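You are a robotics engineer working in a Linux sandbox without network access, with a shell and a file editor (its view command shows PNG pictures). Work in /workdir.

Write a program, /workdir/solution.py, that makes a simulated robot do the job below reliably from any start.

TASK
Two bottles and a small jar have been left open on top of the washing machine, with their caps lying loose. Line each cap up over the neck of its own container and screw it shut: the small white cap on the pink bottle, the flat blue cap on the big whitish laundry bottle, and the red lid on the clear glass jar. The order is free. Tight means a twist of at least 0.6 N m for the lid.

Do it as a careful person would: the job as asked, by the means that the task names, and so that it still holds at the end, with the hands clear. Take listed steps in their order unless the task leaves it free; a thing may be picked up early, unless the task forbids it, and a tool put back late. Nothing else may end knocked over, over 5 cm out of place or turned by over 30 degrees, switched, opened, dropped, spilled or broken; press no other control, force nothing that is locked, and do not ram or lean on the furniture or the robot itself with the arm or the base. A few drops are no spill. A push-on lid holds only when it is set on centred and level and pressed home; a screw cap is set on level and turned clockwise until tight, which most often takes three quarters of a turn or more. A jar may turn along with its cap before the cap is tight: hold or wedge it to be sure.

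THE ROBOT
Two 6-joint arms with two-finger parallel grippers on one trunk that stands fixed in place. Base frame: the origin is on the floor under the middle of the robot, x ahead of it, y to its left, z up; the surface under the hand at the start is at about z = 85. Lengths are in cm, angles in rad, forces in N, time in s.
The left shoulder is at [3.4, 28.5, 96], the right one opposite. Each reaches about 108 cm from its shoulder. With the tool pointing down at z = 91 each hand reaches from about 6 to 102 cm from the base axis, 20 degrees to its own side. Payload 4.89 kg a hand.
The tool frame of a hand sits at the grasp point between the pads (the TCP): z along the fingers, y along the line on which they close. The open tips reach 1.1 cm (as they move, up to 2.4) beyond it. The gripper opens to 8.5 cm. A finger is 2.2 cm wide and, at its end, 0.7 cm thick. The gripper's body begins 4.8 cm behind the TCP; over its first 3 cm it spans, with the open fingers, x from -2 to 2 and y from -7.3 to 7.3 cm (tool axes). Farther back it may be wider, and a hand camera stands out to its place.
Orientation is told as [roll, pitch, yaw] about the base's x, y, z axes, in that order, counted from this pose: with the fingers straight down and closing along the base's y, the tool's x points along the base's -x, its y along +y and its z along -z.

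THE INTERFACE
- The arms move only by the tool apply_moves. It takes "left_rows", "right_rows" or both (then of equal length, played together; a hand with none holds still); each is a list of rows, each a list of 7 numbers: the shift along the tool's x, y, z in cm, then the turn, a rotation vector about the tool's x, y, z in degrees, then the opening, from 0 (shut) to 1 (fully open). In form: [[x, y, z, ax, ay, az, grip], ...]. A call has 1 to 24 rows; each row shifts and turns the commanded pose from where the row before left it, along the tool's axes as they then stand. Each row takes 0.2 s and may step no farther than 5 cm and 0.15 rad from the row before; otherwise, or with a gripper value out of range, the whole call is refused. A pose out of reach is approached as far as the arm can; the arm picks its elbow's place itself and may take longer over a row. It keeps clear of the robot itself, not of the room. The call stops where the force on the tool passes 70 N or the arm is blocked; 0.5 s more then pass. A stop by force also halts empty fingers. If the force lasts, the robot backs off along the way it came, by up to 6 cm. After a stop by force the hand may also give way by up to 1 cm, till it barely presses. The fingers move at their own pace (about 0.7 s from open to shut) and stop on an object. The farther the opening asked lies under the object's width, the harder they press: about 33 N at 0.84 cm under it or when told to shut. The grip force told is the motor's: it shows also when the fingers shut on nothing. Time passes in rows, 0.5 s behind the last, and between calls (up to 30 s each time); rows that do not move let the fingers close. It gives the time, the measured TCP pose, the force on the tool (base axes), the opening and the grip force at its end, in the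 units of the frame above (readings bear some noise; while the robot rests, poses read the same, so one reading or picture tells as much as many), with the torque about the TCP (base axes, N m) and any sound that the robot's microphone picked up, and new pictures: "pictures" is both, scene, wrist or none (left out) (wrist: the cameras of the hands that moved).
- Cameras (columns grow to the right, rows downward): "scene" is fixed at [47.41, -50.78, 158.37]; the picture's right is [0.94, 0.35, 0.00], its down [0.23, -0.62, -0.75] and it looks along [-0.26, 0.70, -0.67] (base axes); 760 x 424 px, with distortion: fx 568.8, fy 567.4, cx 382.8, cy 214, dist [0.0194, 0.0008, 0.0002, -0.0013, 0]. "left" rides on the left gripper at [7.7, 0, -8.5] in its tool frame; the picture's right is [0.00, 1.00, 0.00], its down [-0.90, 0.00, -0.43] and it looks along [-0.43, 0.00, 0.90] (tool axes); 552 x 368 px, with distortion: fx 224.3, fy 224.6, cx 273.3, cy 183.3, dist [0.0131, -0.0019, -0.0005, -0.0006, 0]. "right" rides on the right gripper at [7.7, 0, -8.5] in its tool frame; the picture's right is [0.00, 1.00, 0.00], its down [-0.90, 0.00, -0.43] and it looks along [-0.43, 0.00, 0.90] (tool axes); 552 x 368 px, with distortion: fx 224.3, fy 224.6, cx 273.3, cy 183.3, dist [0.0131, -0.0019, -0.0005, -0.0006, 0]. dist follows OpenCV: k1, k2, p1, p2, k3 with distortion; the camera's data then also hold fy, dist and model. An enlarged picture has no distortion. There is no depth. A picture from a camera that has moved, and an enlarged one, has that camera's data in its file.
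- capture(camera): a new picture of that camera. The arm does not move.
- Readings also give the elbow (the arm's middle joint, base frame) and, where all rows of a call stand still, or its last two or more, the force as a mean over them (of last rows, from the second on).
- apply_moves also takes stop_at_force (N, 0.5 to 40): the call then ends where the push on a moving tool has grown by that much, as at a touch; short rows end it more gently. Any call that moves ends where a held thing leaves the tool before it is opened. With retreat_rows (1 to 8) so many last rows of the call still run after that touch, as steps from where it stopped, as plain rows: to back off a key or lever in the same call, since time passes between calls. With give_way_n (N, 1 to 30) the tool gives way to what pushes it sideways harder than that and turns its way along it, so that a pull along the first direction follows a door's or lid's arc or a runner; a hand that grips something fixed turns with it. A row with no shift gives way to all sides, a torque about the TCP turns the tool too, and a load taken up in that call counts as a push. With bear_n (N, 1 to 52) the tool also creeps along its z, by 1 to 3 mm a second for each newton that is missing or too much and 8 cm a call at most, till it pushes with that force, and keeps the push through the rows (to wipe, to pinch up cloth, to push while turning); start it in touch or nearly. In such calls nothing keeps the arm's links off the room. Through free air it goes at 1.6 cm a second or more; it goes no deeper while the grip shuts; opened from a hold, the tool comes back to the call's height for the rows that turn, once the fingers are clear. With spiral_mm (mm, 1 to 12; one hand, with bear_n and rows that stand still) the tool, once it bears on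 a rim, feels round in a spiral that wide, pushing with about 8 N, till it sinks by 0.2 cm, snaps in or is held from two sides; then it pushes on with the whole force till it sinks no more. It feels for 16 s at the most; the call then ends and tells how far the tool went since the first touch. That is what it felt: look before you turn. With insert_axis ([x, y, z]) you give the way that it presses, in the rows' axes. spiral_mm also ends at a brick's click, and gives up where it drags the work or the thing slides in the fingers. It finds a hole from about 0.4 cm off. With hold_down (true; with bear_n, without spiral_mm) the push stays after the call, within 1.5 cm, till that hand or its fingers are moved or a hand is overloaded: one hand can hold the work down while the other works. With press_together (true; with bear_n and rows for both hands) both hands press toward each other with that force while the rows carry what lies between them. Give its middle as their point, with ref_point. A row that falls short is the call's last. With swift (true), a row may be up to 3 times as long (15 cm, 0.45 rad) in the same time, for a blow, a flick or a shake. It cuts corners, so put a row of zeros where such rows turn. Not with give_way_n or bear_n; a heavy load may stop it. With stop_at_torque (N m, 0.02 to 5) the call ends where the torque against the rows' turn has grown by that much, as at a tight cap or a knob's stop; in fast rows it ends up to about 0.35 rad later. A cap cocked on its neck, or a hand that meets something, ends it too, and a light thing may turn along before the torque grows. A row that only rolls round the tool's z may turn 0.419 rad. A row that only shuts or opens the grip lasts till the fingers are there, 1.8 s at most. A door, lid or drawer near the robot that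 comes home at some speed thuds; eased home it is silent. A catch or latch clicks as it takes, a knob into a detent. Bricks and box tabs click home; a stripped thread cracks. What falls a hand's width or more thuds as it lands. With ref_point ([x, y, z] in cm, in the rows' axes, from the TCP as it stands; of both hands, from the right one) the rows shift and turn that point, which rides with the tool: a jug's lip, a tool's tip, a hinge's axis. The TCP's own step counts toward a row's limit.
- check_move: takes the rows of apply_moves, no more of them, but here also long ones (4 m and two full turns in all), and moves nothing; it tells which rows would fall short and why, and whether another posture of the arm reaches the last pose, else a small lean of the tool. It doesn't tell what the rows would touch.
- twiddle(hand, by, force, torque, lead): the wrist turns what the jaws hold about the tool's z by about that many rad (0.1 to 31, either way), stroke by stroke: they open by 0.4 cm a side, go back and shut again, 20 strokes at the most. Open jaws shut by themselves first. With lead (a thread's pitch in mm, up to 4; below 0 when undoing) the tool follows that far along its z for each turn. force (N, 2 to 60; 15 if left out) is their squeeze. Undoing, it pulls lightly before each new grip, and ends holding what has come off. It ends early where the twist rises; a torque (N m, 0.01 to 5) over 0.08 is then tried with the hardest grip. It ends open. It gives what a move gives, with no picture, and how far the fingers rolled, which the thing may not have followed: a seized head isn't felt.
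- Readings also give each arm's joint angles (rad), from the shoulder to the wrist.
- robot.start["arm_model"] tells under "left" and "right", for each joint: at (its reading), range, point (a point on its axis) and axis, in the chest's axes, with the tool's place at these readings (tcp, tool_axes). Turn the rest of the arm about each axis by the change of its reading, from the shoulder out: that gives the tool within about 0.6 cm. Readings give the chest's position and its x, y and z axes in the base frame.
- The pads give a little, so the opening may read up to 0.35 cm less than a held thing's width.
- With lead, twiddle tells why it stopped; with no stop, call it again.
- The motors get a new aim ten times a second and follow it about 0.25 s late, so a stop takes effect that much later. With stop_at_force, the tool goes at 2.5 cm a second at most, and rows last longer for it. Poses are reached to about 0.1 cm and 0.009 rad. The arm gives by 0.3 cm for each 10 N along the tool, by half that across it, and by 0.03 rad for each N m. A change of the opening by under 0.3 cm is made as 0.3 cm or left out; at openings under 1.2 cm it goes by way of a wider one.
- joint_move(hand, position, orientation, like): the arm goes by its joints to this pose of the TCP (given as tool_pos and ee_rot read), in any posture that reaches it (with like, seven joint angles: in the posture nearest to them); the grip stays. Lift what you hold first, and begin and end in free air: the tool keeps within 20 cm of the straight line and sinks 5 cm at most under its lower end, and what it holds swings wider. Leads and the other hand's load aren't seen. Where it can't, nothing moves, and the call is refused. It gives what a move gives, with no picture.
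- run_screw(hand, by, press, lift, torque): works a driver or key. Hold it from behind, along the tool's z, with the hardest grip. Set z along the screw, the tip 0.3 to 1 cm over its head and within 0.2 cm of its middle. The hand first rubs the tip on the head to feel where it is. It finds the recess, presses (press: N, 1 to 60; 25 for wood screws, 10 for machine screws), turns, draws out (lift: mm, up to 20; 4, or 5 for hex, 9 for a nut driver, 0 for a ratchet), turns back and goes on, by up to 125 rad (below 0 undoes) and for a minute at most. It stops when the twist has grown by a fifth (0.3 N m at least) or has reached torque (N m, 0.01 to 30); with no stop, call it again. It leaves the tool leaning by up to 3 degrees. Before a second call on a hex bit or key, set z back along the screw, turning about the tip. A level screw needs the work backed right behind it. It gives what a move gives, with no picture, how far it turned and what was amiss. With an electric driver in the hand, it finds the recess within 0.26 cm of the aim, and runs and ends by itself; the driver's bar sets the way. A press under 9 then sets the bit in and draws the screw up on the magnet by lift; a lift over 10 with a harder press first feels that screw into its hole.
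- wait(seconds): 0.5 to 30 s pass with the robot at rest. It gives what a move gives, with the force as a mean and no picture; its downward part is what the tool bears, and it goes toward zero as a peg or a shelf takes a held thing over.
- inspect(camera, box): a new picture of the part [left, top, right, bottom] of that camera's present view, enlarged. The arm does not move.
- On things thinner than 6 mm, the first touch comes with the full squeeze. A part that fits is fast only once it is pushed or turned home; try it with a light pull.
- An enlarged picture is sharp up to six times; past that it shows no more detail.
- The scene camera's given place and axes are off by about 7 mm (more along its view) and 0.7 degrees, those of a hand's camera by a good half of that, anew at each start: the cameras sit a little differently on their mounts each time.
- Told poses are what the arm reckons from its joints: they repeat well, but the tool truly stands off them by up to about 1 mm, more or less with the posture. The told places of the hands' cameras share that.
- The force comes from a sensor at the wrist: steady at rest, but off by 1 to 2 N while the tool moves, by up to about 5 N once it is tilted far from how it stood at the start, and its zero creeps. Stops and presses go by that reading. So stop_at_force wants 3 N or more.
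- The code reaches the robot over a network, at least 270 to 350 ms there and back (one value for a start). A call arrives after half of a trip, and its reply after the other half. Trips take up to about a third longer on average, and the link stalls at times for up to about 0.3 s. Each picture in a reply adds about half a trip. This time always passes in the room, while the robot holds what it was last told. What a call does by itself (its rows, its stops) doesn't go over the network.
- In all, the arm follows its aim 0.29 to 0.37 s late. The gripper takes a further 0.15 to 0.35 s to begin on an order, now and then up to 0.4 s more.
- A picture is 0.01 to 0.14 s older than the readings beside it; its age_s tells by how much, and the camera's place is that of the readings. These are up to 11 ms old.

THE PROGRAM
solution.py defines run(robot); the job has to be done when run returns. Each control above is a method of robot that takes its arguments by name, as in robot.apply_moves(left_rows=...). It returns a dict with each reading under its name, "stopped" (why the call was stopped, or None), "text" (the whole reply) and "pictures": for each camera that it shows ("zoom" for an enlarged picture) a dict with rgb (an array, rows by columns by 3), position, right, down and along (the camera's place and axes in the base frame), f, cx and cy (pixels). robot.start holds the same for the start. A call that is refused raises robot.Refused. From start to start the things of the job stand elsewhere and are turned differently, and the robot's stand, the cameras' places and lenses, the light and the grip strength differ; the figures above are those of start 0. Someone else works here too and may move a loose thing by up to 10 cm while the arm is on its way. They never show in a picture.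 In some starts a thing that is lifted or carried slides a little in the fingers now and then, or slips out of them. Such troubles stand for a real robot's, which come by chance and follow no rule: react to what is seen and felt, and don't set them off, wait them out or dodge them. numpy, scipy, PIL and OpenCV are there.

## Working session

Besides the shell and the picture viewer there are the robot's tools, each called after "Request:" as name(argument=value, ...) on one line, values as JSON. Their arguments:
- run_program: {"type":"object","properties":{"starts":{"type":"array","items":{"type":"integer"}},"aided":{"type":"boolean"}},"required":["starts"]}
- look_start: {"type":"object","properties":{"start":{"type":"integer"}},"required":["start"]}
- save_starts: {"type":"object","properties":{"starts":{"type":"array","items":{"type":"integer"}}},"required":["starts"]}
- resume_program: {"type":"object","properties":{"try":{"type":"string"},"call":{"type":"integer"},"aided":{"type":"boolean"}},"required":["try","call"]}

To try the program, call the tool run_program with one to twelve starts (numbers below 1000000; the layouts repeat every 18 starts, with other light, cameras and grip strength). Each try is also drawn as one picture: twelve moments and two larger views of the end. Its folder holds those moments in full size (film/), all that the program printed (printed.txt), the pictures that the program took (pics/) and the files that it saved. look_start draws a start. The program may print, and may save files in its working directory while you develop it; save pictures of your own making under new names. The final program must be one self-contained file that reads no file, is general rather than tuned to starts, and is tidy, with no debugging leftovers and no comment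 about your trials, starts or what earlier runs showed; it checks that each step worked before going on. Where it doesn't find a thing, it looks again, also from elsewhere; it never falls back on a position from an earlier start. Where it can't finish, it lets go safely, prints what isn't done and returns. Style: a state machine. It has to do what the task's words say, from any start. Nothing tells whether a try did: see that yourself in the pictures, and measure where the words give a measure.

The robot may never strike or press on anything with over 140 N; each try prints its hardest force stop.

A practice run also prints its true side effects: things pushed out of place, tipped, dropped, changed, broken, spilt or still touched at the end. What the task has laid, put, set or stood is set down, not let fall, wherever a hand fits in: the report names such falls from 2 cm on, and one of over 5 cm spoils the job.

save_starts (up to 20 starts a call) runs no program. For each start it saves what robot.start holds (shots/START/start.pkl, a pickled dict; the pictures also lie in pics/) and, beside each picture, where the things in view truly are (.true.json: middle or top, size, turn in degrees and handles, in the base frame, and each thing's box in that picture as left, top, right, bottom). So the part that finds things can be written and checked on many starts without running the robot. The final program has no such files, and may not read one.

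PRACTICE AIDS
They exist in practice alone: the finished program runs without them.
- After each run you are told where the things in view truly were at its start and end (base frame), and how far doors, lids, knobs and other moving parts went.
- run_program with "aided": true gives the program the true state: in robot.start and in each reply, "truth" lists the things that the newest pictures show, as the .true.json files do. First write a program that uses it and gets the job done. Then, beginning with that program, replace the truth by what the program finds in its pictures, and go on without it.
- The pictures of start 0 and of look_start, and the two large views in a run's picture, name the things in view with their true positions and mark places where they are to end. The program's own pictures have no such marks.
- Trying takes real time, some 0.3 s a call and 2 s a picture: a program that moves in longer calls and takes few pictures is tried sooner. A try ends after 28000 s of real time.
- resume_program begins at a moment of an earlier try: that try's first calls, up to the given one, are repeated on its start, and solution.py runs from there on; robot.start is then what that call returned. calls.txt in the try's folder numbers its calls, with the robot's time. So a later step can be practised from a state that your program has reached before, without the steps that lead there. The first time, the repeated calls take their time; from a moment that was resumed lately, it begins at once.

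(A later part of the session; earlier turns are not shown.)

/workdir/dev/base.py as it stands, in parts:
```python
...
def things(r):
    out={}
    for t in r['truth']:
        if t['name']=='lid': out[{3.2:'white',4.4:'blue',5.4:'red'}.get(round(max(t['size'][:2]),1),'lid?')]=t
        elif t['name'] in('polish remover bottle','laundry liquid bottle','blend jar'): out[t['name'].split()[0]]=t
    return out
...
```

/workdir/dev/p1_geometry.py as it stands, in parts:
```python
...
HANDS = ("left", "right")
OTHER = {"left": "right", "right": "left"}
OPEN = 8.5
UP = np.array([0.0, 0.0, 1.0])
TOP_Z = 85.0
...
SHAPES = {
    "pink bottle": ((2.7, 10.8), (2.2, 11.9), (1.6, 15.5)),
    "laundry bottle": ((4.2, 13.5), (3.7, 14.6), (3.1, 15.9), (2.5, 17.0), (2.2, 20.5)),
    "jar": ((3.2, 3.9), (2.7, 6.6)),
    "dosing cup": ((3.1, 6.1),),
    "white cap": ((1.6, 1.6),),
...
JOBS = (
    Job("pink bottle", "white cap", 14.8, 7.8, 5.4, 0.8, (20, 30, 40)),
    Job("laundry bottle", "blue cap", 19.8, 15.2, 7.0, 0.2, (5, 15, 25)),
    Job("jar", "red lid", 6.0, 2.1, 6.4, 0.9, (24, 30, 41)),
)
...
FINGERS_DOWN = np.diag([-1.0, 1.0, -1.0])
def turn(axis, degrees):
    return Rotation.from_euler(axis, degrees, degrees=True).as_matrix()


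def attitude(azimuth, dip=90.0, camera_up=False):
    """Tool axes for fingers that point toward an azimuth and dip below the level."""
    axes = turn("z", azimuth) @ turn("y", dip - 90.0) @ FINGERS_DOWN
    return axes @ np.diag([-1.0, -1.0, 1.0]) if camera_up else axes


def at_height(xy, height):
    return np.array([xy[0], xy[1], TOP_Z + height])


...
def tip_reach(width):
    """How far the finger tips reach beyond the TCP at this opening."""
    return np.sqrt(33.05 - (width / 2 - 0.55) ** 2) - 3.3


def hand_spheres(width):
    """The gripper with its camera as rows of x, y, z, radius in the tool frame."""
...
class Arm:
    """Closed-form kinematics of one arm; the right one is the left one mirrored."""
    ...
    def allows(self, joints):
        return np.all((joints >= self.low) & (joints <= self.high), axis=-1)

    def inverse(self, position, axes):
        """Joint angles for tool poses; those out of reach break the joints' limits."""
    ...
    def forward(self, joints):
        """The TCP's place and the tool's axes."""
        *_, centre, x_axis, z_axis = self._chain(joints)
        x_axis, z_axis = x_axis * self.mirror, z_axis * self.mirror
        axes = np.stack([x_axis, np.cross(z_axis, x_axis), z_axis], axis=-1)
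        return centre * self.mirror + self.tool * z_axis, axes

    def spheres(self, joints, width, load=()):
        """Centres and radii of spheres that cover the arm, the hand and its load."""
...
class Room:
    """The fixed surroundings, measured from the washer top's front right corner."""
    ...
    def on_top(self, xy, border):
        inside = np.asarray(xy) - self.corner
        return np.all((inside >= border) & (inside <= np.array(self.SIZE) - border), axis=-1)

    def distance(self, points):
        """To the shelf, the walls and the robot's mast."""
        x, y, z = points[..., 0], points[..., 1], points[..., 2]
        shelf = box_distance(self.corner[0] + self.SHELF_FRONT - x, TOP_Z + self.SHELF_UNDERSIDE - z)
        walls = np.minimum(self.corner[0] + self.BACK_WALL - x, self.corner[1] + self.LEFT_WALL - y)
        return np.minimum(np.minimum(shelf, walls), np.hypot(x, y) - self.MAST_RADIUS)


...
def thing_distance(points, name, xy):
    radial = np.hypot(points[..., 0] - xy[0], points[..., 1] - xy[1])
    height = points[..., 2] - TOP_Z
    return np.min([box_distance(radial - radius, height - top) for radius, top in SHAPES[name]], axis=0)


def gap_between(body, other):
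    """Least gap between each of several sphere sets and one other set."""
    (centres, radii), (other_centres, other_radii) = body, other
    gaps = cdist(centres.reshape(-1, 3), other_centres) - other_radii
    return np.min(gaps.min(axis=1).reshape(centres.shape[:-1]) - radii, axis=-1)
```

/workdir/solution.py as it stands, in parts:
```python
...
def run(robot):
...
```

```bash
cd /workdir; cat > dev/p2_planning.py <<'E'


# -------------------------------------------------------------------- planning

TABLE_ALLOWANCE = 1.5    # the top is flat and well known, so it needs less margin
WORK_MARGIN = 1.0        # least gap to other things at slow, checked poses
TRAVEL_MARGIN = 2.5
HAND_MARGIN = 0.25       # least gap between the two grippers at work
STAND_OFF = 8.0          # a holding hand closes in from this far back
CARRY_HEIGHT = 0.4       # containers are moved just clear of the top
HOVER = 2.5              # a cap waits this far above its seat
TIP_GAP = 0.25           # finger tips stay this far above a cap's lower edge
CAP_SEATED = 0.65        # a cap's top over the rim when it is set on
FINGER_PLAY = 1.2        # the opening beyond a cap's width between strokes
YAWS = np.arange(-180, 180, 7.5)
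LEAST_STROKE = 45.0


@dataclass(frozen=True)
class Hold:
    """A way to hold a container from the side."""
    job: Job
    hand: str
    azimuth: float
    dip: float
    camera_up: bool

    @property
    def axes(self):
        return attitude(self.azimuth, self.dip, self.camera_up)

    @property
    def opening(self):
        return min(OPEN, self.job.hold_width + 2.6)

    def position(self, xy, back=0.0):
        return at_height(xy, self.job.hold_height) - (self.job.hold_ahead + back) * self.axes[:, 2]


@dataclass
class Plan:
    """Where a container is to stand, how it is held, and where its cap's hand may turn."""
    hold: Hold
    spot: np.ndarray
    stroke: tuple = ()       # the turning hand's yaw at the start and the end of a stroke
    margin: float = 0.0


def grip_height(job, cap_top):
    """Height of the TCP that takes a cap whose top is at this height."""
    return cap_top - job.cap_height + TIP_GAP + tip_reach(2 * job.cap_radius)


def longest_run(flags):
    """First and last index of the longest run of true values."""
    best, first = (0, -1), None
    for index, flag in enumerate([*flags, False]):
        if flag and first is None:
            first = index
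        elif not flag and first is not None:
            best, first = max(best, (first, index - 1), key=lambda run: run[1] - run[0]), None
    return best


class Planner:
    """Answers where the arms can go among the things on the top."""

    def __init__(self, arms, room, places):
        self.arms, self.room, self.places = arms, room, places

    def supposing(self, name, xy):
        return Planner(self.arms, self.room, {**self.places, name: np.asarray(xy)})

    def clearance(self, body, skip=()):
        """Least gap of each sphere set to the top, the room and the things."""
        centres, radii = body
        gaps = np.minimum(self.room.distance(centres), centres[..., 2] - TOP_Z + TABLE_ALLOWANCE)
        low = centres[..., 2] < TOP_Z + 32.0
        points, low_gaps = centres[low], gaps[low]
        for name, xy in self.places.items():
            if name not in skip:
                low_gaps = np.minimum(low_gaps, thing_distance(points, name, xy))
        gaps[low] = low_gaps
        return np.min(gaps - radii, axis=-1)

    def pose_clearance(self, hand, position, axes, width, skip=(), other=None):
        """The clearance of tool poses; negative where the arm cannot take them."""
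        arm = self.arms[hand]
        joints = arm.inverse(position, axes)
        reached = arm.allows(joints)
        gaps = np.full(reached.shape, -10.0)
        if reached.any():
            body = arm.spheres(joints[reached], width)
            gaps[reached] = self.clearance(body, skip)
            if other is not None:
                gaps[reached] = np.minimum(gaps[reached], gap_between(body, other))
        return gaps

    def body(self, hand, position, axes, width):
        arm = self.arms[hand]
        return arm.spheres(arm.inverse(position, axes), width)

    # ---- holding and moving containers

    def hold_clearance(self, holds, xy):
        """How freely each hold (all of one hand) closes in on a container at xy."""
        first = holds[0]
        backs = np.array([0.0, 0.5, 1.0]) * STAND_OFF
        positions = np.array([[hold.position(xy, back) for back in backs] for hold in holds])
        axes = np.array([hold.axes for hold in holds])[:, None]
        return self.pose_clearance(first.hand, positions, axes, first.opening, [first.job.container]).min(axis=1)

    def holds(self, job, hand):
        """All usable holds on a container where it stands, with their clearances."""
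        holds = [Hold(job, hand, azimuth, dip, up)
                 for azimuth in YAWS for dip in job.hold_dips for up in (False, True)]
        gaps = self.hold_clearance(holds, self.places[job.container])
        return [(hold, gap) for hold, gap in zip(holds, gaps) if gap >= WORK_MARGIN]

    def way_clearance(self, name, spots):
        """Least gap of a container to the other things on its straight way to each spot."""
        ways = np.linspace(self.places[name], spots, 12, axis=-2)[..., 1:, :]
        gaps = np.where(self.room.on_top(spots, SHAPES[name][0][0] + 3.0), 10.0, -10.0)
        for other, xy in self.places.items():
            if other != name:
                apart = np.linalg.norm(ways - xy, axis=-1).min(axis=-1)
                gaps = np.minimum(gaps, apart - SHAPES[name][0][0] - SHAPES[other][0][0])
        return gaps

    def carry_clearance(self, hold, spots):
        """Least gap of the holding hand on the straight way to each spot and as it leaves there."""
        name = hold.job.container
        ways = np.linspace(self.places[name], spots, 5, axis=-2)[..., 1:, :]
        offsets = np.concatenate([ways, ways[..., -1:, :]], axis=-2) - self.places[name]
        positions = hold.position(self.places[name]) + np.pad(offsets, ((0, 0), (0, 0), (0, 1)))
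        positions[:, -1] -= STAND_OFF * hold.axes[:, 2]
        return self.pose_clearance(hold.hand, positions, hold.axes, hold.opening, [name]).min(axis=1)

    def spots_near(self, name):
        """Free spots that a container can be moved to in a straight line."""
        steps = [radius * np.array([np.cos(angle), np.sin(angle)])
                 for radius in (3.0, 5.5, 8.0, 11.0, 14.0, 18.0)
                 for angle in np.radians(np.arange(0, 360, 20))]
        spots = self.places[name] + np.array(steps)
        return spots[self.way_clearance(name, spots) >= WORK_MARGIN]

    # ---- turning caps

    def stroke_yaws(self, hand, xy):
        """The yaws of a hand above xy, in the order of its last joint, highest first."""
        arm = self.arms[hand]
        joints = arm.inverse(at_height(xy, 15.0), attitude(0.0))
        middle = -np.degrees(joints[5]) * arm.mirror[1]
        return 7.5 * np.round(middle / 7.5) + np.arange(165.0, -166.0, -7.5)

    def turning_poses(self, job, xy, yaws):
        height = grip_height(job, job.rim + CAP_SEATED)
        positions = np.array([at_height(xy, height - 0.3), at_height(xy, height + HOVER)])
        return positions[:, None], np.array([attitude(yaw) for yaw in yaws])

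    def turning_clearance(self, job, hand, xy):
        """The yaws of a hand on the cap of a container at xy, and its clearance at each."""
        yaws = self.stroke_yaws(hand, xy)
        width = 2 * job.cap_radius + FINGER_PLAY
        gaps = self.pose_clearance(hand, *self.turning_poses(job, xy, yaws), width, [job.container, job.cap])
        return yaws, gaps.min(axis=0)

    def hand_gaps(self, hold, known={}):
        """The gap between the two grippers for each yaw in YAWS, counted from the hold's azimuth."""
        key = (hold.job, hold.dip, hold.camera_up)
        if key not in known:
            ahead = Hold(hold.job, hold.hand, 0.0, hold.dip, hold.camera_up)
            holder = hand_spheres(hold.job.hold_width)
            turner = hand_spheres(2 * hold.job.cap_radius + FINGER_PLAY)
            positions, axes = self.turning_poses(hold.job, (0, 0), YAWS)
            known[key] = gap_between(
                (positions[0] + turner[:, :3] @ np.swapaxes(axes, -1, -2), turner[:, 3]),
                (ahead.position((0, 0)) + holder[:, :3] @ ahead.axes.T, holder[:, 3]))
        return known[key]

    def rate_stroke(self, hold, yaws, gaps):
        """The best stroke beside a hold, its margin, and a mark for it."""
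        between = np.interp(yaws - hold.azimuth, YAWS, self.hand_gaps(hold), period=360)
        for margin in (2.5, 1.7, WORK_MARGIN):
            first, last = longest_run((gaps >= margin) & (between >= HAND_MARGIN * margin / WORK_MARGIN))
            if 7.5 * (last - first) >= LEAST_STROKE:
                return (yaws[first], yaws[last]), margin, min(7.5 * (last - first), 150.0) / 150.0
        return None

    def pick_yaws(self, job, hand, other=None):
        """Yaws at which a hand can take a cap from the top, the freest first."""
        xy = self.places[job.cap]
        yaws = self.stroke_yaws(hand, xy)
        height = grip_height(job, job.cap_height)
        positions = np.array([[at_height(xy, height + rise)] for rise in (0.0, 2.0, 4.0)])
        axes = np.array([attitude(yaw) for yaw in yaws])
        gaps = self.pose_clearance(hand, positions, axes, 2 * job.cap_radius + 2.0, [job.cap], other).min(axis=0)
        order = np.argsort(-gaps + np.abs(yaws - np.median(yaws)) / 1000.0)
        return [yaws[i] for i in order if gaps[i] >= WORK_MARGIN]

    def capping_plans(self, job):
        """Plans to shut a container, the best first; it is moved only where that gains room."""
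        name, rated = job.container, []
        home = self.places[name]
        spots = np.vstack([home, self.spots_near(name)])
        moved = np.linalg.norm(spots - home, axis=1)
        ways = np.where(moved > 0, self.way_clearance(name, spots), 10.0)
        for hand in HANDS:
            turning = [self.turning_clearance(job, OTHER[hand], spot) for spot in spots]
            usable = [i for i, (_, gaps) in enumerate(turning) if np.sum(gaps >= WORK_MARGIN) * 7.5 > LEAST_STROKE]
            for hold, gap in self.holds(job, hand) if usable else ():
                if self.hand_gaps(hold).max() < HAND_MARGIN:
                    continue
                carries = self.carry_clearance(hold, spots[usable])
                for i, carry in zip(usable, carries):
                    stroke = self.rate_stroke(hold, *turning[i]) if carry >= WORK_MARGIN else None
                    if stroke:
                        margin = min(gap, carry, ways[i] + 0.5, stroke[1])
                        mark = margin + 0.6 * stroke[2] - 0.03 * moved[i] - 0.6 * (moved[i] > 0)
                        rated.append((-mark, len(rated), Plan(hold, spots[i], stroke[0], margin)))
        return (plan for *_, plan in sorted(rated) if self.arms_fit(plan))

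    def arms_fit(self, plan):
        """Whether the turning arm passes the holding arm, at the container and at the loose cap."""
        hold, job = plan.hold, plan.hold.job
        hand = OTHER[hold.hand]
        holder = self.body(hold.hand, hold.position(plan.spot), hold.axes, job.hold_width)
        yaws = np.linspace(*plan.stroke, 7)
        centres, radii = self.body(hand, *self.turning_poses(job, plan.spot, yaws), 2 * job.cap_radius + FINGER_PLAY)
        links = radii > 4.0
        holder_links = (holder[0][links], holder[1][links])
        gap = min(gap_between((centres[..., links, :], radii[links]), holder).min(),
                  gap_between((centres, radii), holder_links).min())
        if gap < 1.5:
            return False
        return bool(self.supposing(job.container, plan.spot).pick_yaws(job, hand, holder))
E
cat > dev/t2.py <<'E'
import pickle,sys,json,time,glob
exec(open('dev/p1_geometry.py').read()+open('dev/p2_planning.py').read())
np.set_printoptions(precision=1,suppress=True,linewidth=200)
NM={'polish remover bottle':'pink bottle','laundry liquid bottle':'laundry bottle','blend jar':'jar'}
def layout(s):
    P={}
    for f in glob.glob(f'shots/{s}/pics/000_*.true.json'):
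        for t in json.load(open(f))['things']:
            if t['name']=='lid': P[{3.2:'white cap',4.4:'blue cap',5.4:'red lid'}[t['size'][0]]]=np.array(t['centre'][:2])
            elif t['name'] in NM: P[NM[t['name']]]=np.array(t['centre'][:2])
            elif t['name']=='hand towel' and t['centre'][0]>30: off=np.array(t['centre'][:2])-[61.5,58.3]
    P['dosing cup']=np.array([70,-8])+off
    return P,np.array([26,-18])+off
if __name__=='__main__':
  st=pickle.load(open('shots/0/start.pkl','rb'))
  A={h:Arm(h,st) for h in HANDS}
  for s in range(18):
    P,c=layout(s); pl=Planner(A,Room(c),P)
    for job in JOBS:
        t=time.time(); p=next(pl.capping_plans(job),None)
        print(s,job.container[:4],P[job.container],'NONE' if p is None else (p.hold.hand,float(p.hold.azimuth),p.hold.dip,int(p.hold.camera_up),str(p.spot-P[job.container]),str(np.array(p.stroke)),round(float(p.margin),1)),'%.1fs'%(time.time()-t))
E
python3 dev/t2.py
```

```text
0 pink [50.  19.9] ('left', -7.5, 30, 0, '[0. 0.]', '[ 210. -120.]', 2.5) 1.5s
0 laun [52.6 -1.9] ('left', -127.5, 15, 0, '[0. 0.]', '[ 195. -135.]', 2.5) 1.4s
0 jar [47.3  8.6] NONE 0.7s
1 pink [64.  22.5] ('left', -15.0, 30, 0, '[-13.2  -4.8]', '[ 210. -120.]', 2.5) 0.7s
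1 laun [49.1 -5.4] ('left', -135.0, 5, 1, '[0. 0.]', '[ 195. -135.]', 2.5) 1.7s
1 jar [63.2  9.5] NONE 0.6s
2 pink [61.5 22.8] NONE 2.3s
2 laun [55.5  0.1] ('left', -22.5, 5, 0, '[-2.3 -1.9]', '[ 195. -135.]', 1.6) 0.7s
2 jar [61.9 10. ] NONE 0.4s
3 pink [50.1 18.6] ('left', -7.5, 30, 0, '[0. 0.]', '[ 210. -120.]', 2.5) 1.4s
3 laun [60.7  4.7] ('right', -7.5, 15, 0, '[-8.  0.]', '[ 142.5 -187.5]', 2.5) 0.9s
3 jar [59.1 16.8] NONE 0.4s
4 pink [46.4 22.4] ('left', 7.5, 30, 0, '[0. 0.]', '[ 210. -120.]', 2.5) 1.5s
4 laun [60.3 -1.9] ('right', -22.5, 15, 0, '[-8.4 -7.1]', '[ 127.5 -202.5]', 1.8) 2.0s
4 jar [59.9 13.9] NONE 0.6s
5 pink [63.1 27.5] ('left', 15.0, 30, 0, '[-14.   0.]', '[ 217.5 -112.5]', 2.5) 0.6s
5 laun [58.8 -5. ] ('right', -22.5, 15, 0, '[-7.5  2.7]', '[ 135. -195.]', 2.5) 0.8s
5 jar [53.5  8.1] ('left', -82.5, 24, 1, '[0. 0.]', '[150.  45.]', 1.0) 0.7s
6 pink [49.9 26.8] ('right', 142.5, 40, 0, '[0. 0.]', '[ -7.5 -67.5]', 2.5) 1.6s
6 laun [59.4 -0.2] ('right', -22.5, 15, 0, '[-7.5 -2.7]', '[ 135. -195.]', 2.5) 1.0s
6 jar [52.2 11.3] ('left', -135.0, 24, 1, '[0. 0.]', '[75. 15.]', 1.7) 0.7s
7 pink [47.2 21.7] ('left', 0.0, 30, 0, '[0. 0.]', '[ 210. -120.]', 2.5) 1.4s
7 laun [53.1 -1.7] ('left', -127.5, 5, 1, '[-0.5  3. ]', '[ 195. -135.]', 2.5) 1.8s
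7 jar [63.7 18.6] NONE 0.7s
8 pink [63.3  7.7] ('left', -45.0, 30, 0, '[-11.   0.]', '[ 202.5 -127.5]', 2.5) 0.6s
8 laun [53.6 -5.5] ('right', -22.5, 15, 0, '[-1.5  2.6]', '[ 135. -195.]', 2.5) 3.1s
8 jar [65.  -1.1] NONE 0.3s
9 pink [46.  28.7] NONE 45.2s
9 laun [47.1 -2.8] ('left', -142.5, 5, 1, '[0. 0.]', '[ 195. -135.]', 2.5) 1.6s
9 jar [49.8 10.4] ('left', -142.5, 24, 1, '[0. 0.]', '[52.5  7.5]', 1.7) 0.8s
10 pink [64.8 20.1] ('left', -37.5, 40, 0, '[-14.   0.]', '[172.5 112.5]', 2.5) 0.6s
10 laun [ 59.2 -10.9] ('right', -22.5, 15, 0, '[-7.5  2.7]', '[ 127.5 -202.5]', 2.5) 0.9s
10 jar [61.5 11.1] ('left', 37.5, 24, 1, '[-8.4  7.1]', '[210. 165.]', 1.0) 1.0s
11 pink [45.6 18.8] ('left', -157.5, 30, 0, '[0. 0.]', '[ 210. -120.]', 2.5) 2.1s
11 laun [ 49.5 -13.5] ('left', -135.0, 15, 0, '[0. 0.]', '[ 180. -150.]', 2.5) 0.8s
11 jar [60.6  2.7] ('left', -112.5, 24, 1, '[0. 0.]', '[97.5 37.5]', 1.7) 0.8s
12 pink [47.  31.7] ('left', -45.0, 30, 0, '[0. 0.]', '[ 217.5 -112.5]', 2.5) 1.1s
12 laun [53.1  4. ] ('left', -135.0, 15, 0, '[0. 0.]', '[ 195. -135.]', 2.5) 2.5s
12 jar [57.1 19.7] ('left', -135.0, 24, 1, '[0. 0.]', '[75. 15.]', 1.7) 0.8s
13 pink [47.6 15.9] ('left', -150.0, 30, 0, '[0. 0.]', '[ 210. -120.]', 2.5) 2.1s
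13 laun [ 52.9 -13.1] ('left', -127.5, 5, 1, '[0. 0.]', '[ 180. -150.]', 2.5) 0.8s
13 jar [62.1  7.4] ('left', -112.5, 24, 1, '[0. 0.]', '[97.5 37.5]', 1.7) 0.8s
14 pink [54.4 31.5] ('left', 22.5, 30, 0, '[-8.  0.]', '[ 217.5 -112.5]', 2.3) 0.6s
14 laun [59.5 -3.5] ('left', -22.5, 5, 0, '[-6.1  5.1]', '[ 195. -135.]', 1.7) 0.5s
14 jar [55.7 20.8] NONE 0.5s
15 pink [42.9 29.7] ('left', -52.5, 30, 0, '[0. 0.]', '[ 217.5 -112.5]', 2.5) 1.5s
15 laun [52.1 -8.7] ('left', -127.5, 5, 1, '[0. 0.]', '[ 187.5 -142.5]', 2.5) 0.6s
15 jar [46.6  7.6] ('left', -150.0, 24, 1, '[0. 0.]', '[60.  0.]', 1.7) 0.9s
16 pink [63.3 22.5] ('left', 15.0, 30, 0, '[-16.9   6.2]', '[ 217.5 -112.5]', 2.5) 0.9s
16 laun [ 56.4 -11.7] ('left', -120.0, 15, 0, '[-4.   6.9]', '[ 187.5 -142.5]', 2.5) 0.7s
16 jar [61.7 10.5] NONE 0.9s
17 pink [63.2 20.8] ('left', -30.0, 30, 0, '[-10.7  -9. ]', '[ 202.5 -127.5]', 2.5) 1.0s
17 laun [47.9 -6.7] ('left', -142.5, 15, 0, '[0. 0.]', '[ 187.5 -142.5]', 2.5) 1.4s
17 jar [43.1  4.3] NONE 0.5s
```

```bash
cd /workdir; cat >> dev/p2_planning.py <<'E'

    # ---- travel

    def route(self, hand, start, goal, width, load, other):
        """Joint angles to pass through from start to goal, or None."""
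        arm = self.arms[hand]

        def gaps(joints):
            body = arm.spheres(joints, width, load)
            return np.minimum(self.clearance(body), gap_between(body, other))

        ends = np.array([start, goal])
        end_places, end_gaps = arm.forward(ends)[0], gaps(ends)

        def free(joints):
            from_ends = np.linalg.norm(arm.forward(joints)[0][:, None] - end_places, axis=-1)
            needed = np.minimum(TRAVEL_MARGIN, np.min(end_gaps - 0.3 + 0.12 * from_ends, axis=1))
            return gaps(joints) >= needed

        vias = self.via_points(arm, ends)
        nodes = np.vstack([ends, vias[free(vias)]])
        places = arm.forward(nodes)[0]
        costs = cdist(places, places) + 8.0 * cdist(nodes, nodes) + 6.0
        queue, came_from = [(costs[0, 1], 0.0, 0, 0)], {}
        for _ in range(2500):
            if not queue:
                break
            _, cost, node, parent = heapq.heappop(queue)
            if node in came_from:
                continue
            if node != parent:
                steps = int(costs[parent, node] / 1.5)
                if not free(np.linspace(nodes[parent], nodes[node], steps)).all():
                    continue
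            came_from[node] = parent
            if node == 1:
                path = [1]
                while path[-1] != 0:
                    path.append(came_from[path[-1]])
                return nodes[path[::-1]]
            for after in set(range(len(nodes))) - set(came_from):
                total = cost + costs[node, after]
                heapq.heappush(queue, (total + 1.3 * costs[after, 1] * (after != 1), total, after, node))
        return None

    def via_points(self, arm, ends):
        """Joint angles above and behind both ends of a route, and over the front of the top."""
        places, axes = arm.forward(ends)
        grid = np.array(list(itertools.product((26, 38, 50), range(-40, 50, 14), (97, 112, 126))), float)
        vias = [arm.inverse(grid, axes[0]), arm.inverse(grid, axes[1])]
        for place, own in zip(places, axes):
            near = np.array([place + rise * UP - back * own[:, 2] + shift
                             for rise in (0, 6, 14, 22) for back in (0, 8)
                             for shift in ((0, 0, 0), (-9, 0, 0), (0, 9, 0), (0, -9, 0))])
            vias += [arm.inverse(near, axes[0]), arm.inverse(near, axes[1])]
        vias = np.vstack(vias)
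        return vias[arm.allows(vias)]
E
cat > dev/p3_driver.py <<'E'


# ---------------------------------------------------------------------- moving

class Trouble(Exception):
    """A step did not work out."""


class Driver:
    """Turns tool poses into the robot's rows and keeps its latest readings."""

    def __init__(self, robot):
        self.robot = robot
        self.reading = robot.start
        self.arms = {hand: Arm(hand, robot.start) for hand in HANDS}
        self.opening = {hand: OPEN for hand in HANDS}

    def position(self, hand):
        return np.array(self.reading[f"{hand}_tool_pos"])

    def axes(self, hand):
        return Rotation.from_euler("xyz", self.reading[f"{hand}_ee_rot"]).as_matrix() @ FINGERS_DOWN

    def joints(self, hand):
        return self.arms[hand].inverse(self.position(hand), self.axes(hand))

    def width(self, hand):
        return self.reading[f"{hand}_grip_width"]

    def force(self, hand):
        return np.array(self.reading[f"{hand}_contact_force"])

    def twist(self, hand):
        """The torque with which the work resists a clockwise turn."""
        return self.reading[f"{hand}_torque"][2]

    def body(self, hand):
        return self.arms[hand].spheres(self.joints(hand), self.width(hand))

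    def send(self, hand, rows, **options):
        """Plays rows of shift and turn; tells why they were stopped, if they were."""
        grip = self.opening[hand] / OPEN
        rows = [[*map(float, row), grip] for row in rows]
        for first in range(0, len(rows), 24):
            self.reading = self.robot.apply_moves(**{f"{hand}_rows": rows[first:first + 24]}, **options)
            if self.reading["stopped"]:
                return self.reading["stopped"]
        return None

    def follow(self, hand, positions, attitudes, **options):
        position, axes, rows = self.position(hand), self.axes(hand), []
        for next_position, next_axes in zip(positions, attitudes):
            spin = Rotation.from_matrix(axes.T @ next_axes).as_rotvec(degrees=True)
            rows.append([*axes.T @ (next_position - position), *spin])
            position, axes = next_position, next_axes
        return self.send(hand, rows, **options)

    def line(self, hand, position, axes=None, step=2.0, **options):
        """A straight move in steps of at most this length."""
        start, start_axes = self.position(hand), self.axes(hand)
        spin = Rotation.from_matrix(start_axes.T @ (start_axes if axes is None else axes)).as_rotvec()
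        count = int(max(np.linalg.norm(position - start) / step, np.linalg.norm(spin) / 0.12)) + 1
        parts = np.arange(1, count + 1)[:, None] / count
        attitudes = start_axes @ Rotation.from_rotvec(parts * spin).as_matrix()
        return self.follow(hand, start + parts * (position - start), attitudes, **options)

    def check_arrival(self, hand, position, axes, stopped):
        spin = Rotation.from_matrix(self.axes(hand).T @ axes).magnitude()
        if stopped or np.linalg.norm(self.position(hand) - position) > 0.8 or spin > 0.06:
            raise Trouble(f"the {hand} hand did not get to its place ({stopped or 'it fell short'})")

    def along(self, hand, route):
        """Follows a route of joint angles, pausing at its corners."""
        arm = self.arms[hand]
        for start, end in zip(route, route[1:]):
            positions, attitudes = arm.forward(np.linspace(start, end, 200))
            spins = Rotation.from_matrix(np.swapaxes(attitudes[:-1], 1, 2) @ attitudes[1:]).magnitude()
            effort = np.cumsum(np.maximum(np.linalg.norm(np.diff(positions, axis=0), axis=1) / 3.0, spins / 0.13))
            count = int(effort[-1]) + 1
            parts = np.interp(np.arange(1, count + 1) / count, effort / effort[-1], np.linspace(0, 1, 200)[1:])
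            positions, attitudes = arm.forward(start + parts[:, None] * (end - start))
            self.check_arrival(hand, positions[-1], attitudes[-1], self.follow(hand, positions, attitudes))

    def grip(self, hand, opening):
        self.opening[hand] = float(np.clip(opening, 0.0, OPEN))
        self.send(hand, [np.zeros(6)])
E
cat > dev/dbg.py <<'E'

import pickle
NM={'polish remover bottle':'pink bottle','laundry liquid bottle':'laundry bottle','blend jar':'jar'}
def things(r):
    out={}
    for t in r.get('truth') or []:
        if t['name']=='lid':
            out[min({'white cap':3.2,'blue cap':4.4,'red lid':5.4}.items(),key=lambda kv:abs(kv[1]-max(t['size'])))[0]]=t
        elif t['name'] in NM: out[NM[t['name']]]=t
        elif t['name']=='hand towel' and t['centre'][0]>30: out['towel']=t
    return out
def show(r,names):
    T=things(r)
    return ' | '.join(f"{n[:4]} {T[n]['centre']} yaw {T[n]['yaw']} tilt {T[n]['tilt']}" for n in names if n in T)
def rd(r,h):
    L=[l for l in r['text'].split('\n') if not l.startswith(('left_','right_','time','chest')) and 'joints allow' not in l and 'stopped in row' not in l]
    return f"t={r['time']} {h[0]} p={r[h+'_tool_pos']} yaw={np.degrees(r[h+'_ee_rot'][2]):.1f} F={r[h+'_contact_force']} T={r[h+'_torque']} w={r[h+'_grip_width']} g={r[h+'_gripper_force']}"+(f" STOP {r['stopped'][:60]}" if r['stopped'] else '')+(f' {L}' if L else '')
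class Lab:
    def __init__(s,robot):
        s.robot=robot; s.d=Driver(robot); T=things(robot.start)
        off=np.array(T.pop('towel')['centre'][:2])-[61.5,58.3] if 'towel' in T else np.zeros(2)
        s.P={n:np.array(t['centre'][:2]) for n,t in T.items()}; s.P['dosing cup']=np.array([70,-8])+off
        s.pl=Planner(s.d.arms,Room(np.array([26,-18])+off),s.P)
    def travel(s,h,p,R):
        d=s.d; r=s.pl.route(h,d.joints(h),d.arms[h].inverse(np.array(p,float),R),d.width(h),(),d.body(OTHER[h]))
        if r is None: raise Trouble('no route')
        d.along(h,r)
    def park(s,h):
        sg=1 if h=='left' else -1
        s.travel(h,[36,36*sg,122],attitude(0))
    def log(s,tag,h,names=()):
        print(tag,rd(s.d.reading,h),show(s.robot.capture(camera='scene'),names) if names else '')
    def hold(s,hold):
        d=s.d; h=hold.hand; xy=s.P[hold.job.container]
        d.grip(h,hold.opening); s.travel(h,hold.position(xy,STAND_OFF),hold.axes)
        d.line(h,hold.position(xy),hold.axes,step=1.0); s.log('at hold',h)
        d.grip(h,0); s.log('held',h,[hold.job.container])
    def carry(s,hold,spot):
        d=s.d; h=hold.hand; n=hold.job.container
        d.line(h,d.position(h)+CARRY_HEIGHT*UP,step=.2); s.log('lifted',h,[n])
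        d.line(h,hold.position(spot)+CARRY_HEIGHT*UP,hold.axes,step=1.0); s.log('carried',h,[n])
        d.line(h,hold.position(spot),hold.axes,step=.2); s.log('down',h,[n]); s.P[n]=spot
    def pick(s,job,h):
        d=s.d; yaw=s.pl.pick_yaws(job,h,d.body(OTHER[h]))[0]; p=at_height(s.P[job.cap],grip_height(job,job.cap_height))
        d.grip(h,2*job.cap_radius+2); s.travel(h,p+4*UP,attitude(yaw)); d.line(h,p,attitude(yaw),step=1); d.grip(h,0)
        d.line(h,p+4*UP); s.log('picked',h,[job.cap]); del s.P[job.cap]
    def release(s,hold):
        d=s.d; h=hold.hand
        d.grip(h,hold.opening); s.log('released',h); d.line(h,hold.position(s.P[hold.job.container],STAND_OFF),hold.axes); s.log('backed',h,[hold.job.container,hold.job.cap])
E
cat > dev/x1.py <<'E'
def run(robot):
    L=Lab(robot); d=L.d
    for h in HANDS: L.park(h)
    for job in (JOBS[2],JOBS[1],JOBS[0]):
        plan=next(L.pl.capping_plans(job)); hold=plan.hold; h=OTHER[hold.hand]; home=L.P[job.container]; N=[job.container,job.cap]
        print('=====',job.container,hold.hand,hold.azimuth,hold.dip,hold.camera_up,plan.spot,plan.stroke)
        L.hold(hold)
        if np.any(plan.spot!=home): L.carry(hold,plan.spot)
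        L.pick(job,h)
        z=grip_height(job,job.rim+CAP_SEATED); p=at_height(plan.spot,z)
        y0,y1=plan.stroke; y1=max(y1,y0-120)
        L.travel(h,p+HOVER*UP,attitude(y0)); d.line(h,p+HOVER*UP,attitude(y0)); L.log('hover',h,N)
        d.line(h,p-0.6*UP,step=.3,stop_at_force=5); L.log('set',h,N)
        done=False
        for k in range(8):
            for i in range(int((y0-y1)/15)):
                d.send(h,[[0,0,0,0,0,5]]*3,bear_n=8); print(' turn',rd(d.reading,h),'| holder',d.reading[hold.hand+'_torque'][2])
                if d.twist(h)>1.15 or 'crack' in d.reading['text']: done=True; break
            L.log('stroke',h,N)
            if done or d.twist(h)>0.5: break
            d.grip(h,2*job.cap_radius+FINGER_PLAY); L.log('opened',h)
            d.line(h,d.position(h),attitude(y0)); L.log('back',h)
            d.grip(h,0); L.log('regrip',h)
        d.grip(h,2*job.cap_radius+FINGER_PLAY); L.log('opened',h)
        d.line(h,p+HOVER*UP); L.log('up',h,N); L.park(h)
        if np.any(plan.spot!=home): L.carry(hold,home)
        L.release(hold); L.park(hold.hand)
E
cat dev/p1_geometry.py dev/p2_planning.py dev/p3_driver.py dev/dbg.py dev/x1.py > solution.py
```

```text
(no output)
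```

Request:
run_program(starts=[5], aided=true)

```text
start 5: the program crashed; ended at 118 s after 60 calls; force stops 0; side effects: none; picture: runs/005_start5/film.png
truly, at the start (base frame, cm): polish remover bottle middle [63.1, 27.5, 92.4], turned -71.0 degrees; laundry liquid bottle middle [58.8, -5.0, 94.9], turned 111.0 degrees; blend jar middle [53.5, 8.1, 88.0], turned 92.0 degrees; fabric rinse bottle middle [67.4, 30.8, 141.2], turned -91.0 degrees; wash powder box middle [67.9, 12.9, 140.5], turned -89.0 degrees; wash powder box middle [67.9, -5.6, 140.5], turned -89.0 degrees; stain soak bottle middle [66.7, -22.8, 139.7], turned -82.0 degrees; lid middle [44.1, -10.0, 85.6], turned -90.0 degrees; stain soak bottle middle [66.9, -32.8, 139.7], turned -85.0 degrees; lid middle [45.1, 3.0, 85.8], turned -90.0 degrees; hand towel middle [61.5, 58.3, 115.2], its own corners [[51.1, 57.0, 103.3], [72.0, 56.3, 104.3], [70.9, 60.2, 103.7], [50.6, 58.9, 104.8]], 8% lying open; lid middle [45.1, 18.0, 85.8], turned -90.0 degrees
truly, at the end (base frame, cm): polish remover bottle middle [63.1, 27.5, 92.4], turned -71.0 degrees; laundry liquid bottle middle [58.8, -5.0, 94.9], turned 111.0 degrees; blend jar middle [53.4, 8.5, 88.0], turned 82.0 degrees; lid middle [53.4, 8.5, 90.7], turned 118.0 degrees; lid middle [45.1, 3.0, 85.8], turned -90.0 degrees; dosing cup middle [70.0, -8.0, 88.0], turned -90.0 degrees; washing machine plug middle [83.8, -12.0, 97.0], turned -90.0 degrees; wash powder box middle [67.9, -5.6, 140.5], turned -89.0 degrees; lid middle [45.1, 18.0, 85.8], turned -90.0 degrees; hand towel middle [61.5, 58.3, 115.2], its own corners [[51.1, 57.0, 103.3], [72.0, 56.3, 104.3], [70.9, 60.2, 103.7], [50.6, 58.9,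 104.8]], 8% lying open; stain soak bottle middle [66.7, -22.8, 139.7], turned -82.0 degrees; fabric rinse bottle middle [67.4, 30.8, 141.2], turned -91.0 degrees; wash powder box middle [67.9, 12.9, 140.5], turned -89.0 degrees; hand towel middle [3.5, 58.3, 115.2], its own corners [[-7.7, 56.7, 104.1], [13.1, 56.9, 103.8], [13.8, 59.7, 104.1], [-6.1, 59.7, 103.9]], 8% lying open; stain soak bottle middle [66.9, -32.8, 139.7], turned -85.0 degrees
truly, parts that move: washing machine soap drawer slides from 0 (shut) to 200 (open) mm: 0 at the start, 0 to 0 on the way, 0 at the end; washing machine program dial turns from 0 (shut) to 315 (open) degrees: 0 at the start, 0 to 0 on the way, 0 at the end; tumble dryer water tank slides from 0 (shut) to 200 (open) mm: 0 at the start, 0 to 0 on the way, 0 at the end
 t=84.2 r p=[53.51, 8.02, 91.77] yaw=135.2 F=[0.2, 0.7, 5.7] T=[-0.42, 0.08, 0.04] w=5.4 g=39.7 | holder -0.66
 turn t=85.8 r p=[53.51, 8.02, 91.75] yaw=120.4 F=[-1.8, -1.3, 6.6] T=[-0.04, 0.03, 0.02] w=5.4 g=39.6 | holder -0.62
 turn t=87.5 r p=[53.51, 8.02, 91.73] yaw=105.6 F=[-3.1, -3.8, 7.4] T=[-0.03, 0.13, 0.31] w=5.4 g=39.7 | holder -0.92
 turn t=89.0 r p=[53.46, 8.02, 91.72] yaw=90.9 F=[-1.4, -4.1, 6.7] T=[-0.05, 0.06, 0.56] w=5.4 g=39.5 | holder -1.21
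 turn t=90.6 r p=[53.44, 8.15, 91.71] yaw=77.7 F=[-3.5, -0.1, 7.4] T=[-0.02, 0.11, 1.29] w=5.4 g=40.2 | holder -1.81
stroke t=90.6 r p=[53.44, 8.15, 91.71] yaw=77.7 F=[-3.5, -0.1, 7.4] T=[-0.02, 0.11, 1.29] w=5.4 g=40.2 jar [53.4, 8.2, 88.0] yaw 80.0 tilt 0 | red  [53.4, 8.2, 90.7] yaw 115.0 tilt 0
opened t=92.7 r p=[53.51, 8.06, 91.39] yaw=75.1 F=[0.2, -0.2, 0.1] T=[0.04, 0.06, -0.01] w=6.59 g=0.2 
up t=94.0 r p=[53.5, 8.06, 95.13] yaw=75.1 F=[0.5, -0.1, -0.2] T=[0.02, 0.09, -0.01] w=6.59 g=0.1 jar [53.4, 8.5, 88.0] yaw 82.0 tilt 0 | red  [53.4, 8.5, 90.7] yaw 118.0 tilt 0
released t=102.5 l p=[53.32, 8.91, 87.48] yaw=96.6 F=[5.1, -1.6, 0.8] T=[0.24, 0.36, -0.62] w=8.53 g=0.0 
backed t=104.3 l p=[52.41, 16.15, 90.76] yaw=96.6 F=[4.8, -2.3, 0.7] T=[0.25, 0.35, -0.57] w=8.53 g=0.2 jar [53.4, 8.5, 88.0] yaw 82.0 tilt 0 | red  [53.4, 8.5, 90.7] yaw 118.0 tilt 0
===== laundry bottle right -22.5 15 False [51.28245903 -2.26383885] (np.float64(135.0), np.float64(-195.0))
Traceback (most recent call last):
  File "solution.py", line 678, in run
    L.hold(hold)
    ~~~~~~^^^^^^
  File "solution.py", line 657, in hold
    d.grip(h,hold.opening); s.travel(h,hold.position(xy,STAND_OFF),hold.axes)
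                            ~~~~~~~~^^^^^^^^^^^^^^^^^^^^^^^^^^^^^^^^^^^^^^^^^
  File "solution.py", line 649, in travel
    d.along(h,r)
    ~~~~~~~^^^^^
  File "solution.py", line 618, in along
    self.check_arrival(hand, positions[-1], attitudes[-1], self.follow(hand, positions, attitudes))
    ~~~~~~~~~~~~~~~~~~^^^^^^^^^^^^^^^^^^^^^^^^^^^^^^^^^^^^^^^^^^^^^^^^^^^^^^^^^^^^^^^^^^^^^^^^^^^^^
  File "solution.py", line 606, in check_arrival
    raise Trouble(f"the {hand} hand did not get to its place ({stopped or 'it fell short'})")
<run_path>.Trouble: the right hand did not get to its place (it fell short)
```

```bash
cd /workdir; head -42 runs/005_start5/printed.txt | cut -c1-230; ls runs/005_start5/film
```

```text
===== jar left -82.5 24 True [53.5  8.1] (np.float64(150.0), np.float64(45.0))
at hold t=16.2 l p=[53.34, 8.9, 87.47] yaw=96.6 F=[5.4, -1.4, 1.0] T=[0.23, 0.39, -0.67] w=8.53 g=0.2 
held t=18.6 l p=[53.33, 8.9, 87.47] yaw=96.4 F=[5.0, -1.6, 1.4] T=[0.3, 0.37, -0.63] w=6.34 g=39.2 jar [53.4, 8.1, 88.0] yaw 91.0 tilt 0
picked t=30.3 r p=[44.15, -10.02, 91.31] yaw=22.8 F=[0.1, -0.3, -0.5] T=[0.04, 0.03, -0.01] w=5.4 g=39.6 red  [44.2, -10.0, 89.7] yaw -90.0 tilt 0
hover t=38.4 r p=[53.42, 8.14, 95.06] yaw=149.9 F=[0.2, -0.2, -0.4] T=[0.03, 0.02, 0.0] w=5.4 g=39.0 jar [53.4, 8.1, 88.0] yaw 91.0 tilt 0 | red  [53.3, 8.2, 93.4] yaw 37.0 tilt 0
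set t=42.0 r p=[53.52, 8.03, 92.62] yaw=149.9 F=[0.8, 0.2, -0.2] T=[-0.21, 0.06, -0.04] w=5.4 g=39.7 STOP stopped in row 11 (right hand): the force on the tool change jar [53.4, 8.1, 88.0] yaw 91.0 tilt 0 | red  [53.4, 8.1, 91.0] 
 turn t=44.1 r p=[53.52, 8.03, 92.6] yaw=135.1 F=[-1.1, -1.4, 8.3] T=[-0.02, 0.15, 0.07] w=5.4 g=39.6 | holder -0.68
 turn t=45.6 r p=[53.51, 8.04, 92.59] yaw=120.0 F=[-1.5, -4.3, 8.7] T=[-0.03, 0.11, 0.06] w=5.4 g=39.4 | holder -0.71
 turn t=47.2 r p=[53.49, 8.02, 92.57] yaw=105.2 F=[-1.2, -1.5, 5.9] T=[-0.02, 0.07, 0.06] w=5.4 g=39.6 | holder -0.8
 turn t=48.8 r p=[53.51, 8.03, 92.55] yaw=90.2 F=[-1.8, -2.0, 6.0] T=[-0.07, 0.09, 0.07] w=5.4 g=39.8 | holder -0.74
 turn t=50.4 r p=[53.5, 8.02, 92.53] yaw=75.1 F=[-4.2, -2.4, 8.6] T=[0.0, 0.08, 0.06] w=5.4 g=39.7 | holder -0.68
 turn t=52.0 r p=[53.48, 8.02, 92.52] yaw=60.2 F=[-4.6, -1.8, 8.5] T=[-0.07, 0.06, 0.07] w=5.4 g=39.2 | holder -0.7
 turn t=53.5 r p=[53.48, 8.03, 92.5] yaw=45.1 F=[-3.7, -1.8, 6.2] T=[-0.01, 0.11, 0.06] w=5.4 g=39.5 | holder -0.73
stroke t=53.5 r p=[53.48, 8.03, 92.5] yaw=45.1 F=[-3.7, -1.8, 6.2] T=[-0.01, 0.11, 0.06] w=5.4 g=39.5 jar [53.5, 8.1, 88.0] yaw 91.0 tilt 0 | red  [53.5, 8.1, 90.9] yaw -68.0 tilt 0
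opened t=56.1 r p=[53.46, 8.01, 92.5] yaw=45.0 F=[0.4, 0.0, -0.4] T=[0.01, 0.08, 0.01] w=6.59 g=0.0 
back t=60.3 r p=[53.54, 8.03, 92.15] yaw=149.9 F=[0.2, 0.1, -0.4] T=[0.0, 0.04, 0.0] w=6.59 g=0.2 
regrip t=62.7 r p=[53.53, 8.01, 92.17] yaw=149.8 F=[-0.5, -0.4, -0.2] T=[-0.03, 0.01, -0.01] w=5.44 g=39.6 
 turn t=64.2 r p=[53.52, 7.99, 92.14] yaw=135.0 F=[-1.5, -1.7, 7.5] T=[-0.02, 0.11, 0.06] w=5.44 g=39.3 | holder -0.74
 turn t=65.8 r p=[53.51, 8.0, 92.13] yaw=120.2 F=[-2.0, -4.1, 8.5] T=[-0.14, 0.12, 0.05] w=5.44 g=39.4 | holder -0.64
 turn t=67.3 r p=[53.49, 8.0, 92.11] yaw=105.0 F=[-2.2, -4.3, 8.5] T=[-0.06, 0.07, 0.05] w=5.44 g=39.4 | holder -0.7
 turn t=68.8 r p=[53.48, 8.02, 92.12] yaw=90.1 F=[-0.9, -0.4, 6.2] T=[-0.28, 0.12, 0.05] w=5.44 g=39.4 | holder -0.71
 turn t=70.4 r p=[53.47, 8.02, 92.1] yaw=75.0 F=[-4.2, -1.8, 8.0] T=[-0.06, 0.1, 0.05] w=5.44 g=39.9 | holder -0.59
 turn t=71.9 r p=[53.47, 8.04, 92.08] yaw=59.9 F=[-4.1, -1.9, 6.2] T=[-0.05, 0.1, 0.08] w=5.44 g=39.7 | holder -0.59
 turn t=73.5 r p=[53.46, 8.05, 92.07] yaw=45.0 F=[-4.6, -1.8, 6.5] T=[-0.03, 0.03, 0.07] w=5.44 g=39.6 | holder -0.57
stroke t=73.5 r p=[53.46, 8.05, 92.07] yaw=45.0 F=[-4.6, -1.8, 6.5] T=[-0.03, 0.03, 0.07] w=5.44 g=39.6 jar [53.5, 8.1, 88.0] yaw 91.0 tilt 0 | red  [53.5, 8.1, 90.8] yaw -172.0 tilt 0
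opened t=76.3 r p=[53.43, 7.98, 92.07] yaw=44.9 F=[0.2, -0.1, 0.0] T=[0.01, 0.04, 0.0] w=6.59 g=0.0 
back t=80.5 r p=[53.56, 8.08, 91.76] yaw=150.0 F=[0.1, 0.1, -0.1] T=[-0.01, 0.02, -0.02] w=6.59 g=0.0 
regrip t=82.7 r p=[53.52, 8.03, 91.78] yaw=149.8 F=[-0.7, 0.8, 2.2] T=[-0.19, 0.07, 0.01] w=5.4 g=39.3 
 turn t=84.2 r p=[53.51, 8.02, 91.77] yaw=135.2 F=[0.2, 0.7, 5.7] T=[-0.42, 0.08, 0.04] w=5.4 g=39.7 | holder -0.66
 turn t=85.8 r p=[53.51, 8.02, 91.75] yaw=120.4 F=[-1.8, -1.3, 6.6] T=[-0.04, 0.03, 0.02] w=5.4 g=39.6 | holder -0.62
 turn t=87.5 r p=[53.51, 8.02, 91.73] yaw=105.6 F=[-3.1, -3.8, 7.4] T=[-0.03, 0.13, 0.31] w=5.4 g=39.7 | holder -0.92
 turn t=89.0 r p=[53.46, 8.02, 91.72] yaw=90.9 F=[-1.4, -4.1, 6.7] T=[-0.05, 0.06, 0.56] w=5.4 g=39.5 | holder -1.21
 turn t=90.6 r p=[53.44, 8.15, 91.71] yaw=77.7 F=[-3.5, -0.1, 7.4] T=[-0.02, 0.11, 1.29] w=5.4 g=40.2 | holder -1.81
stroke t=90.6 r p=[53.44, 8.15, 91.71] yaw=77.7 F=[-3.5, -0.1, 7.4] T=[-0.02, 0.11, 1.29] w=5.4 g=40.2 jar [53.4, 8.2, 88.0] yaw 80.0 tilt 0 | red  [53.4, 8.2, 90.7] yaw 115.0 tilt 0
opened t=92.7 r p=[53.51, 8.06, 91.39] yaw=75.1 F=[0.2, -0.2, 0.1] T=[0.04, 0.06, -0.01] w=6.59 g=0.2 
up t=94.0 r p=[53.5, 8.06, 95.13] yaw=75.1 F=[0.5, -0.1, -0.2] T=[0.02, 0.09, -0.01] w=6.59 g=0.1 jar [53.4, 8.5, 88.0] yaw 82.0 tilt 0 | red  [53.4, 8.5, 90.7] yaw 118.0 tilt 0
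released t=102.5 l p=[53.32, 8.91, 87.48] yaw=96.6 F=[5.1, -1.6, 0.8] T=[0.24, 0.36, -0.62] w=8.53 g=0.0 
backed t=104.3 l p=[52.41, 16.15, 90.76] yaw=96.6 F=[4.8, -2.3, 0.7] T=[0.25, 0.35, -0.57] w=8.53 g=0.2 jar [53.4, 8.5, 88.0] yaw 82.0 tilt 0 | red  [53.4, 8.5, 90.7] yaw 118.0 tilt 0
===== laundry bottle right -22.5 15 False [51.28245903 -2.26383885] (np.float64(135.0), np.float64(-195.0))
Traceback (most recent call last):
00_0s.png
01_13s.png
02_25s.png
03_31s.png
04_39s.png
05_49s.png
06_66s.png
07_74s.png
08_86s.png
09_94s.png
10_111s.png
11_118s.png
```

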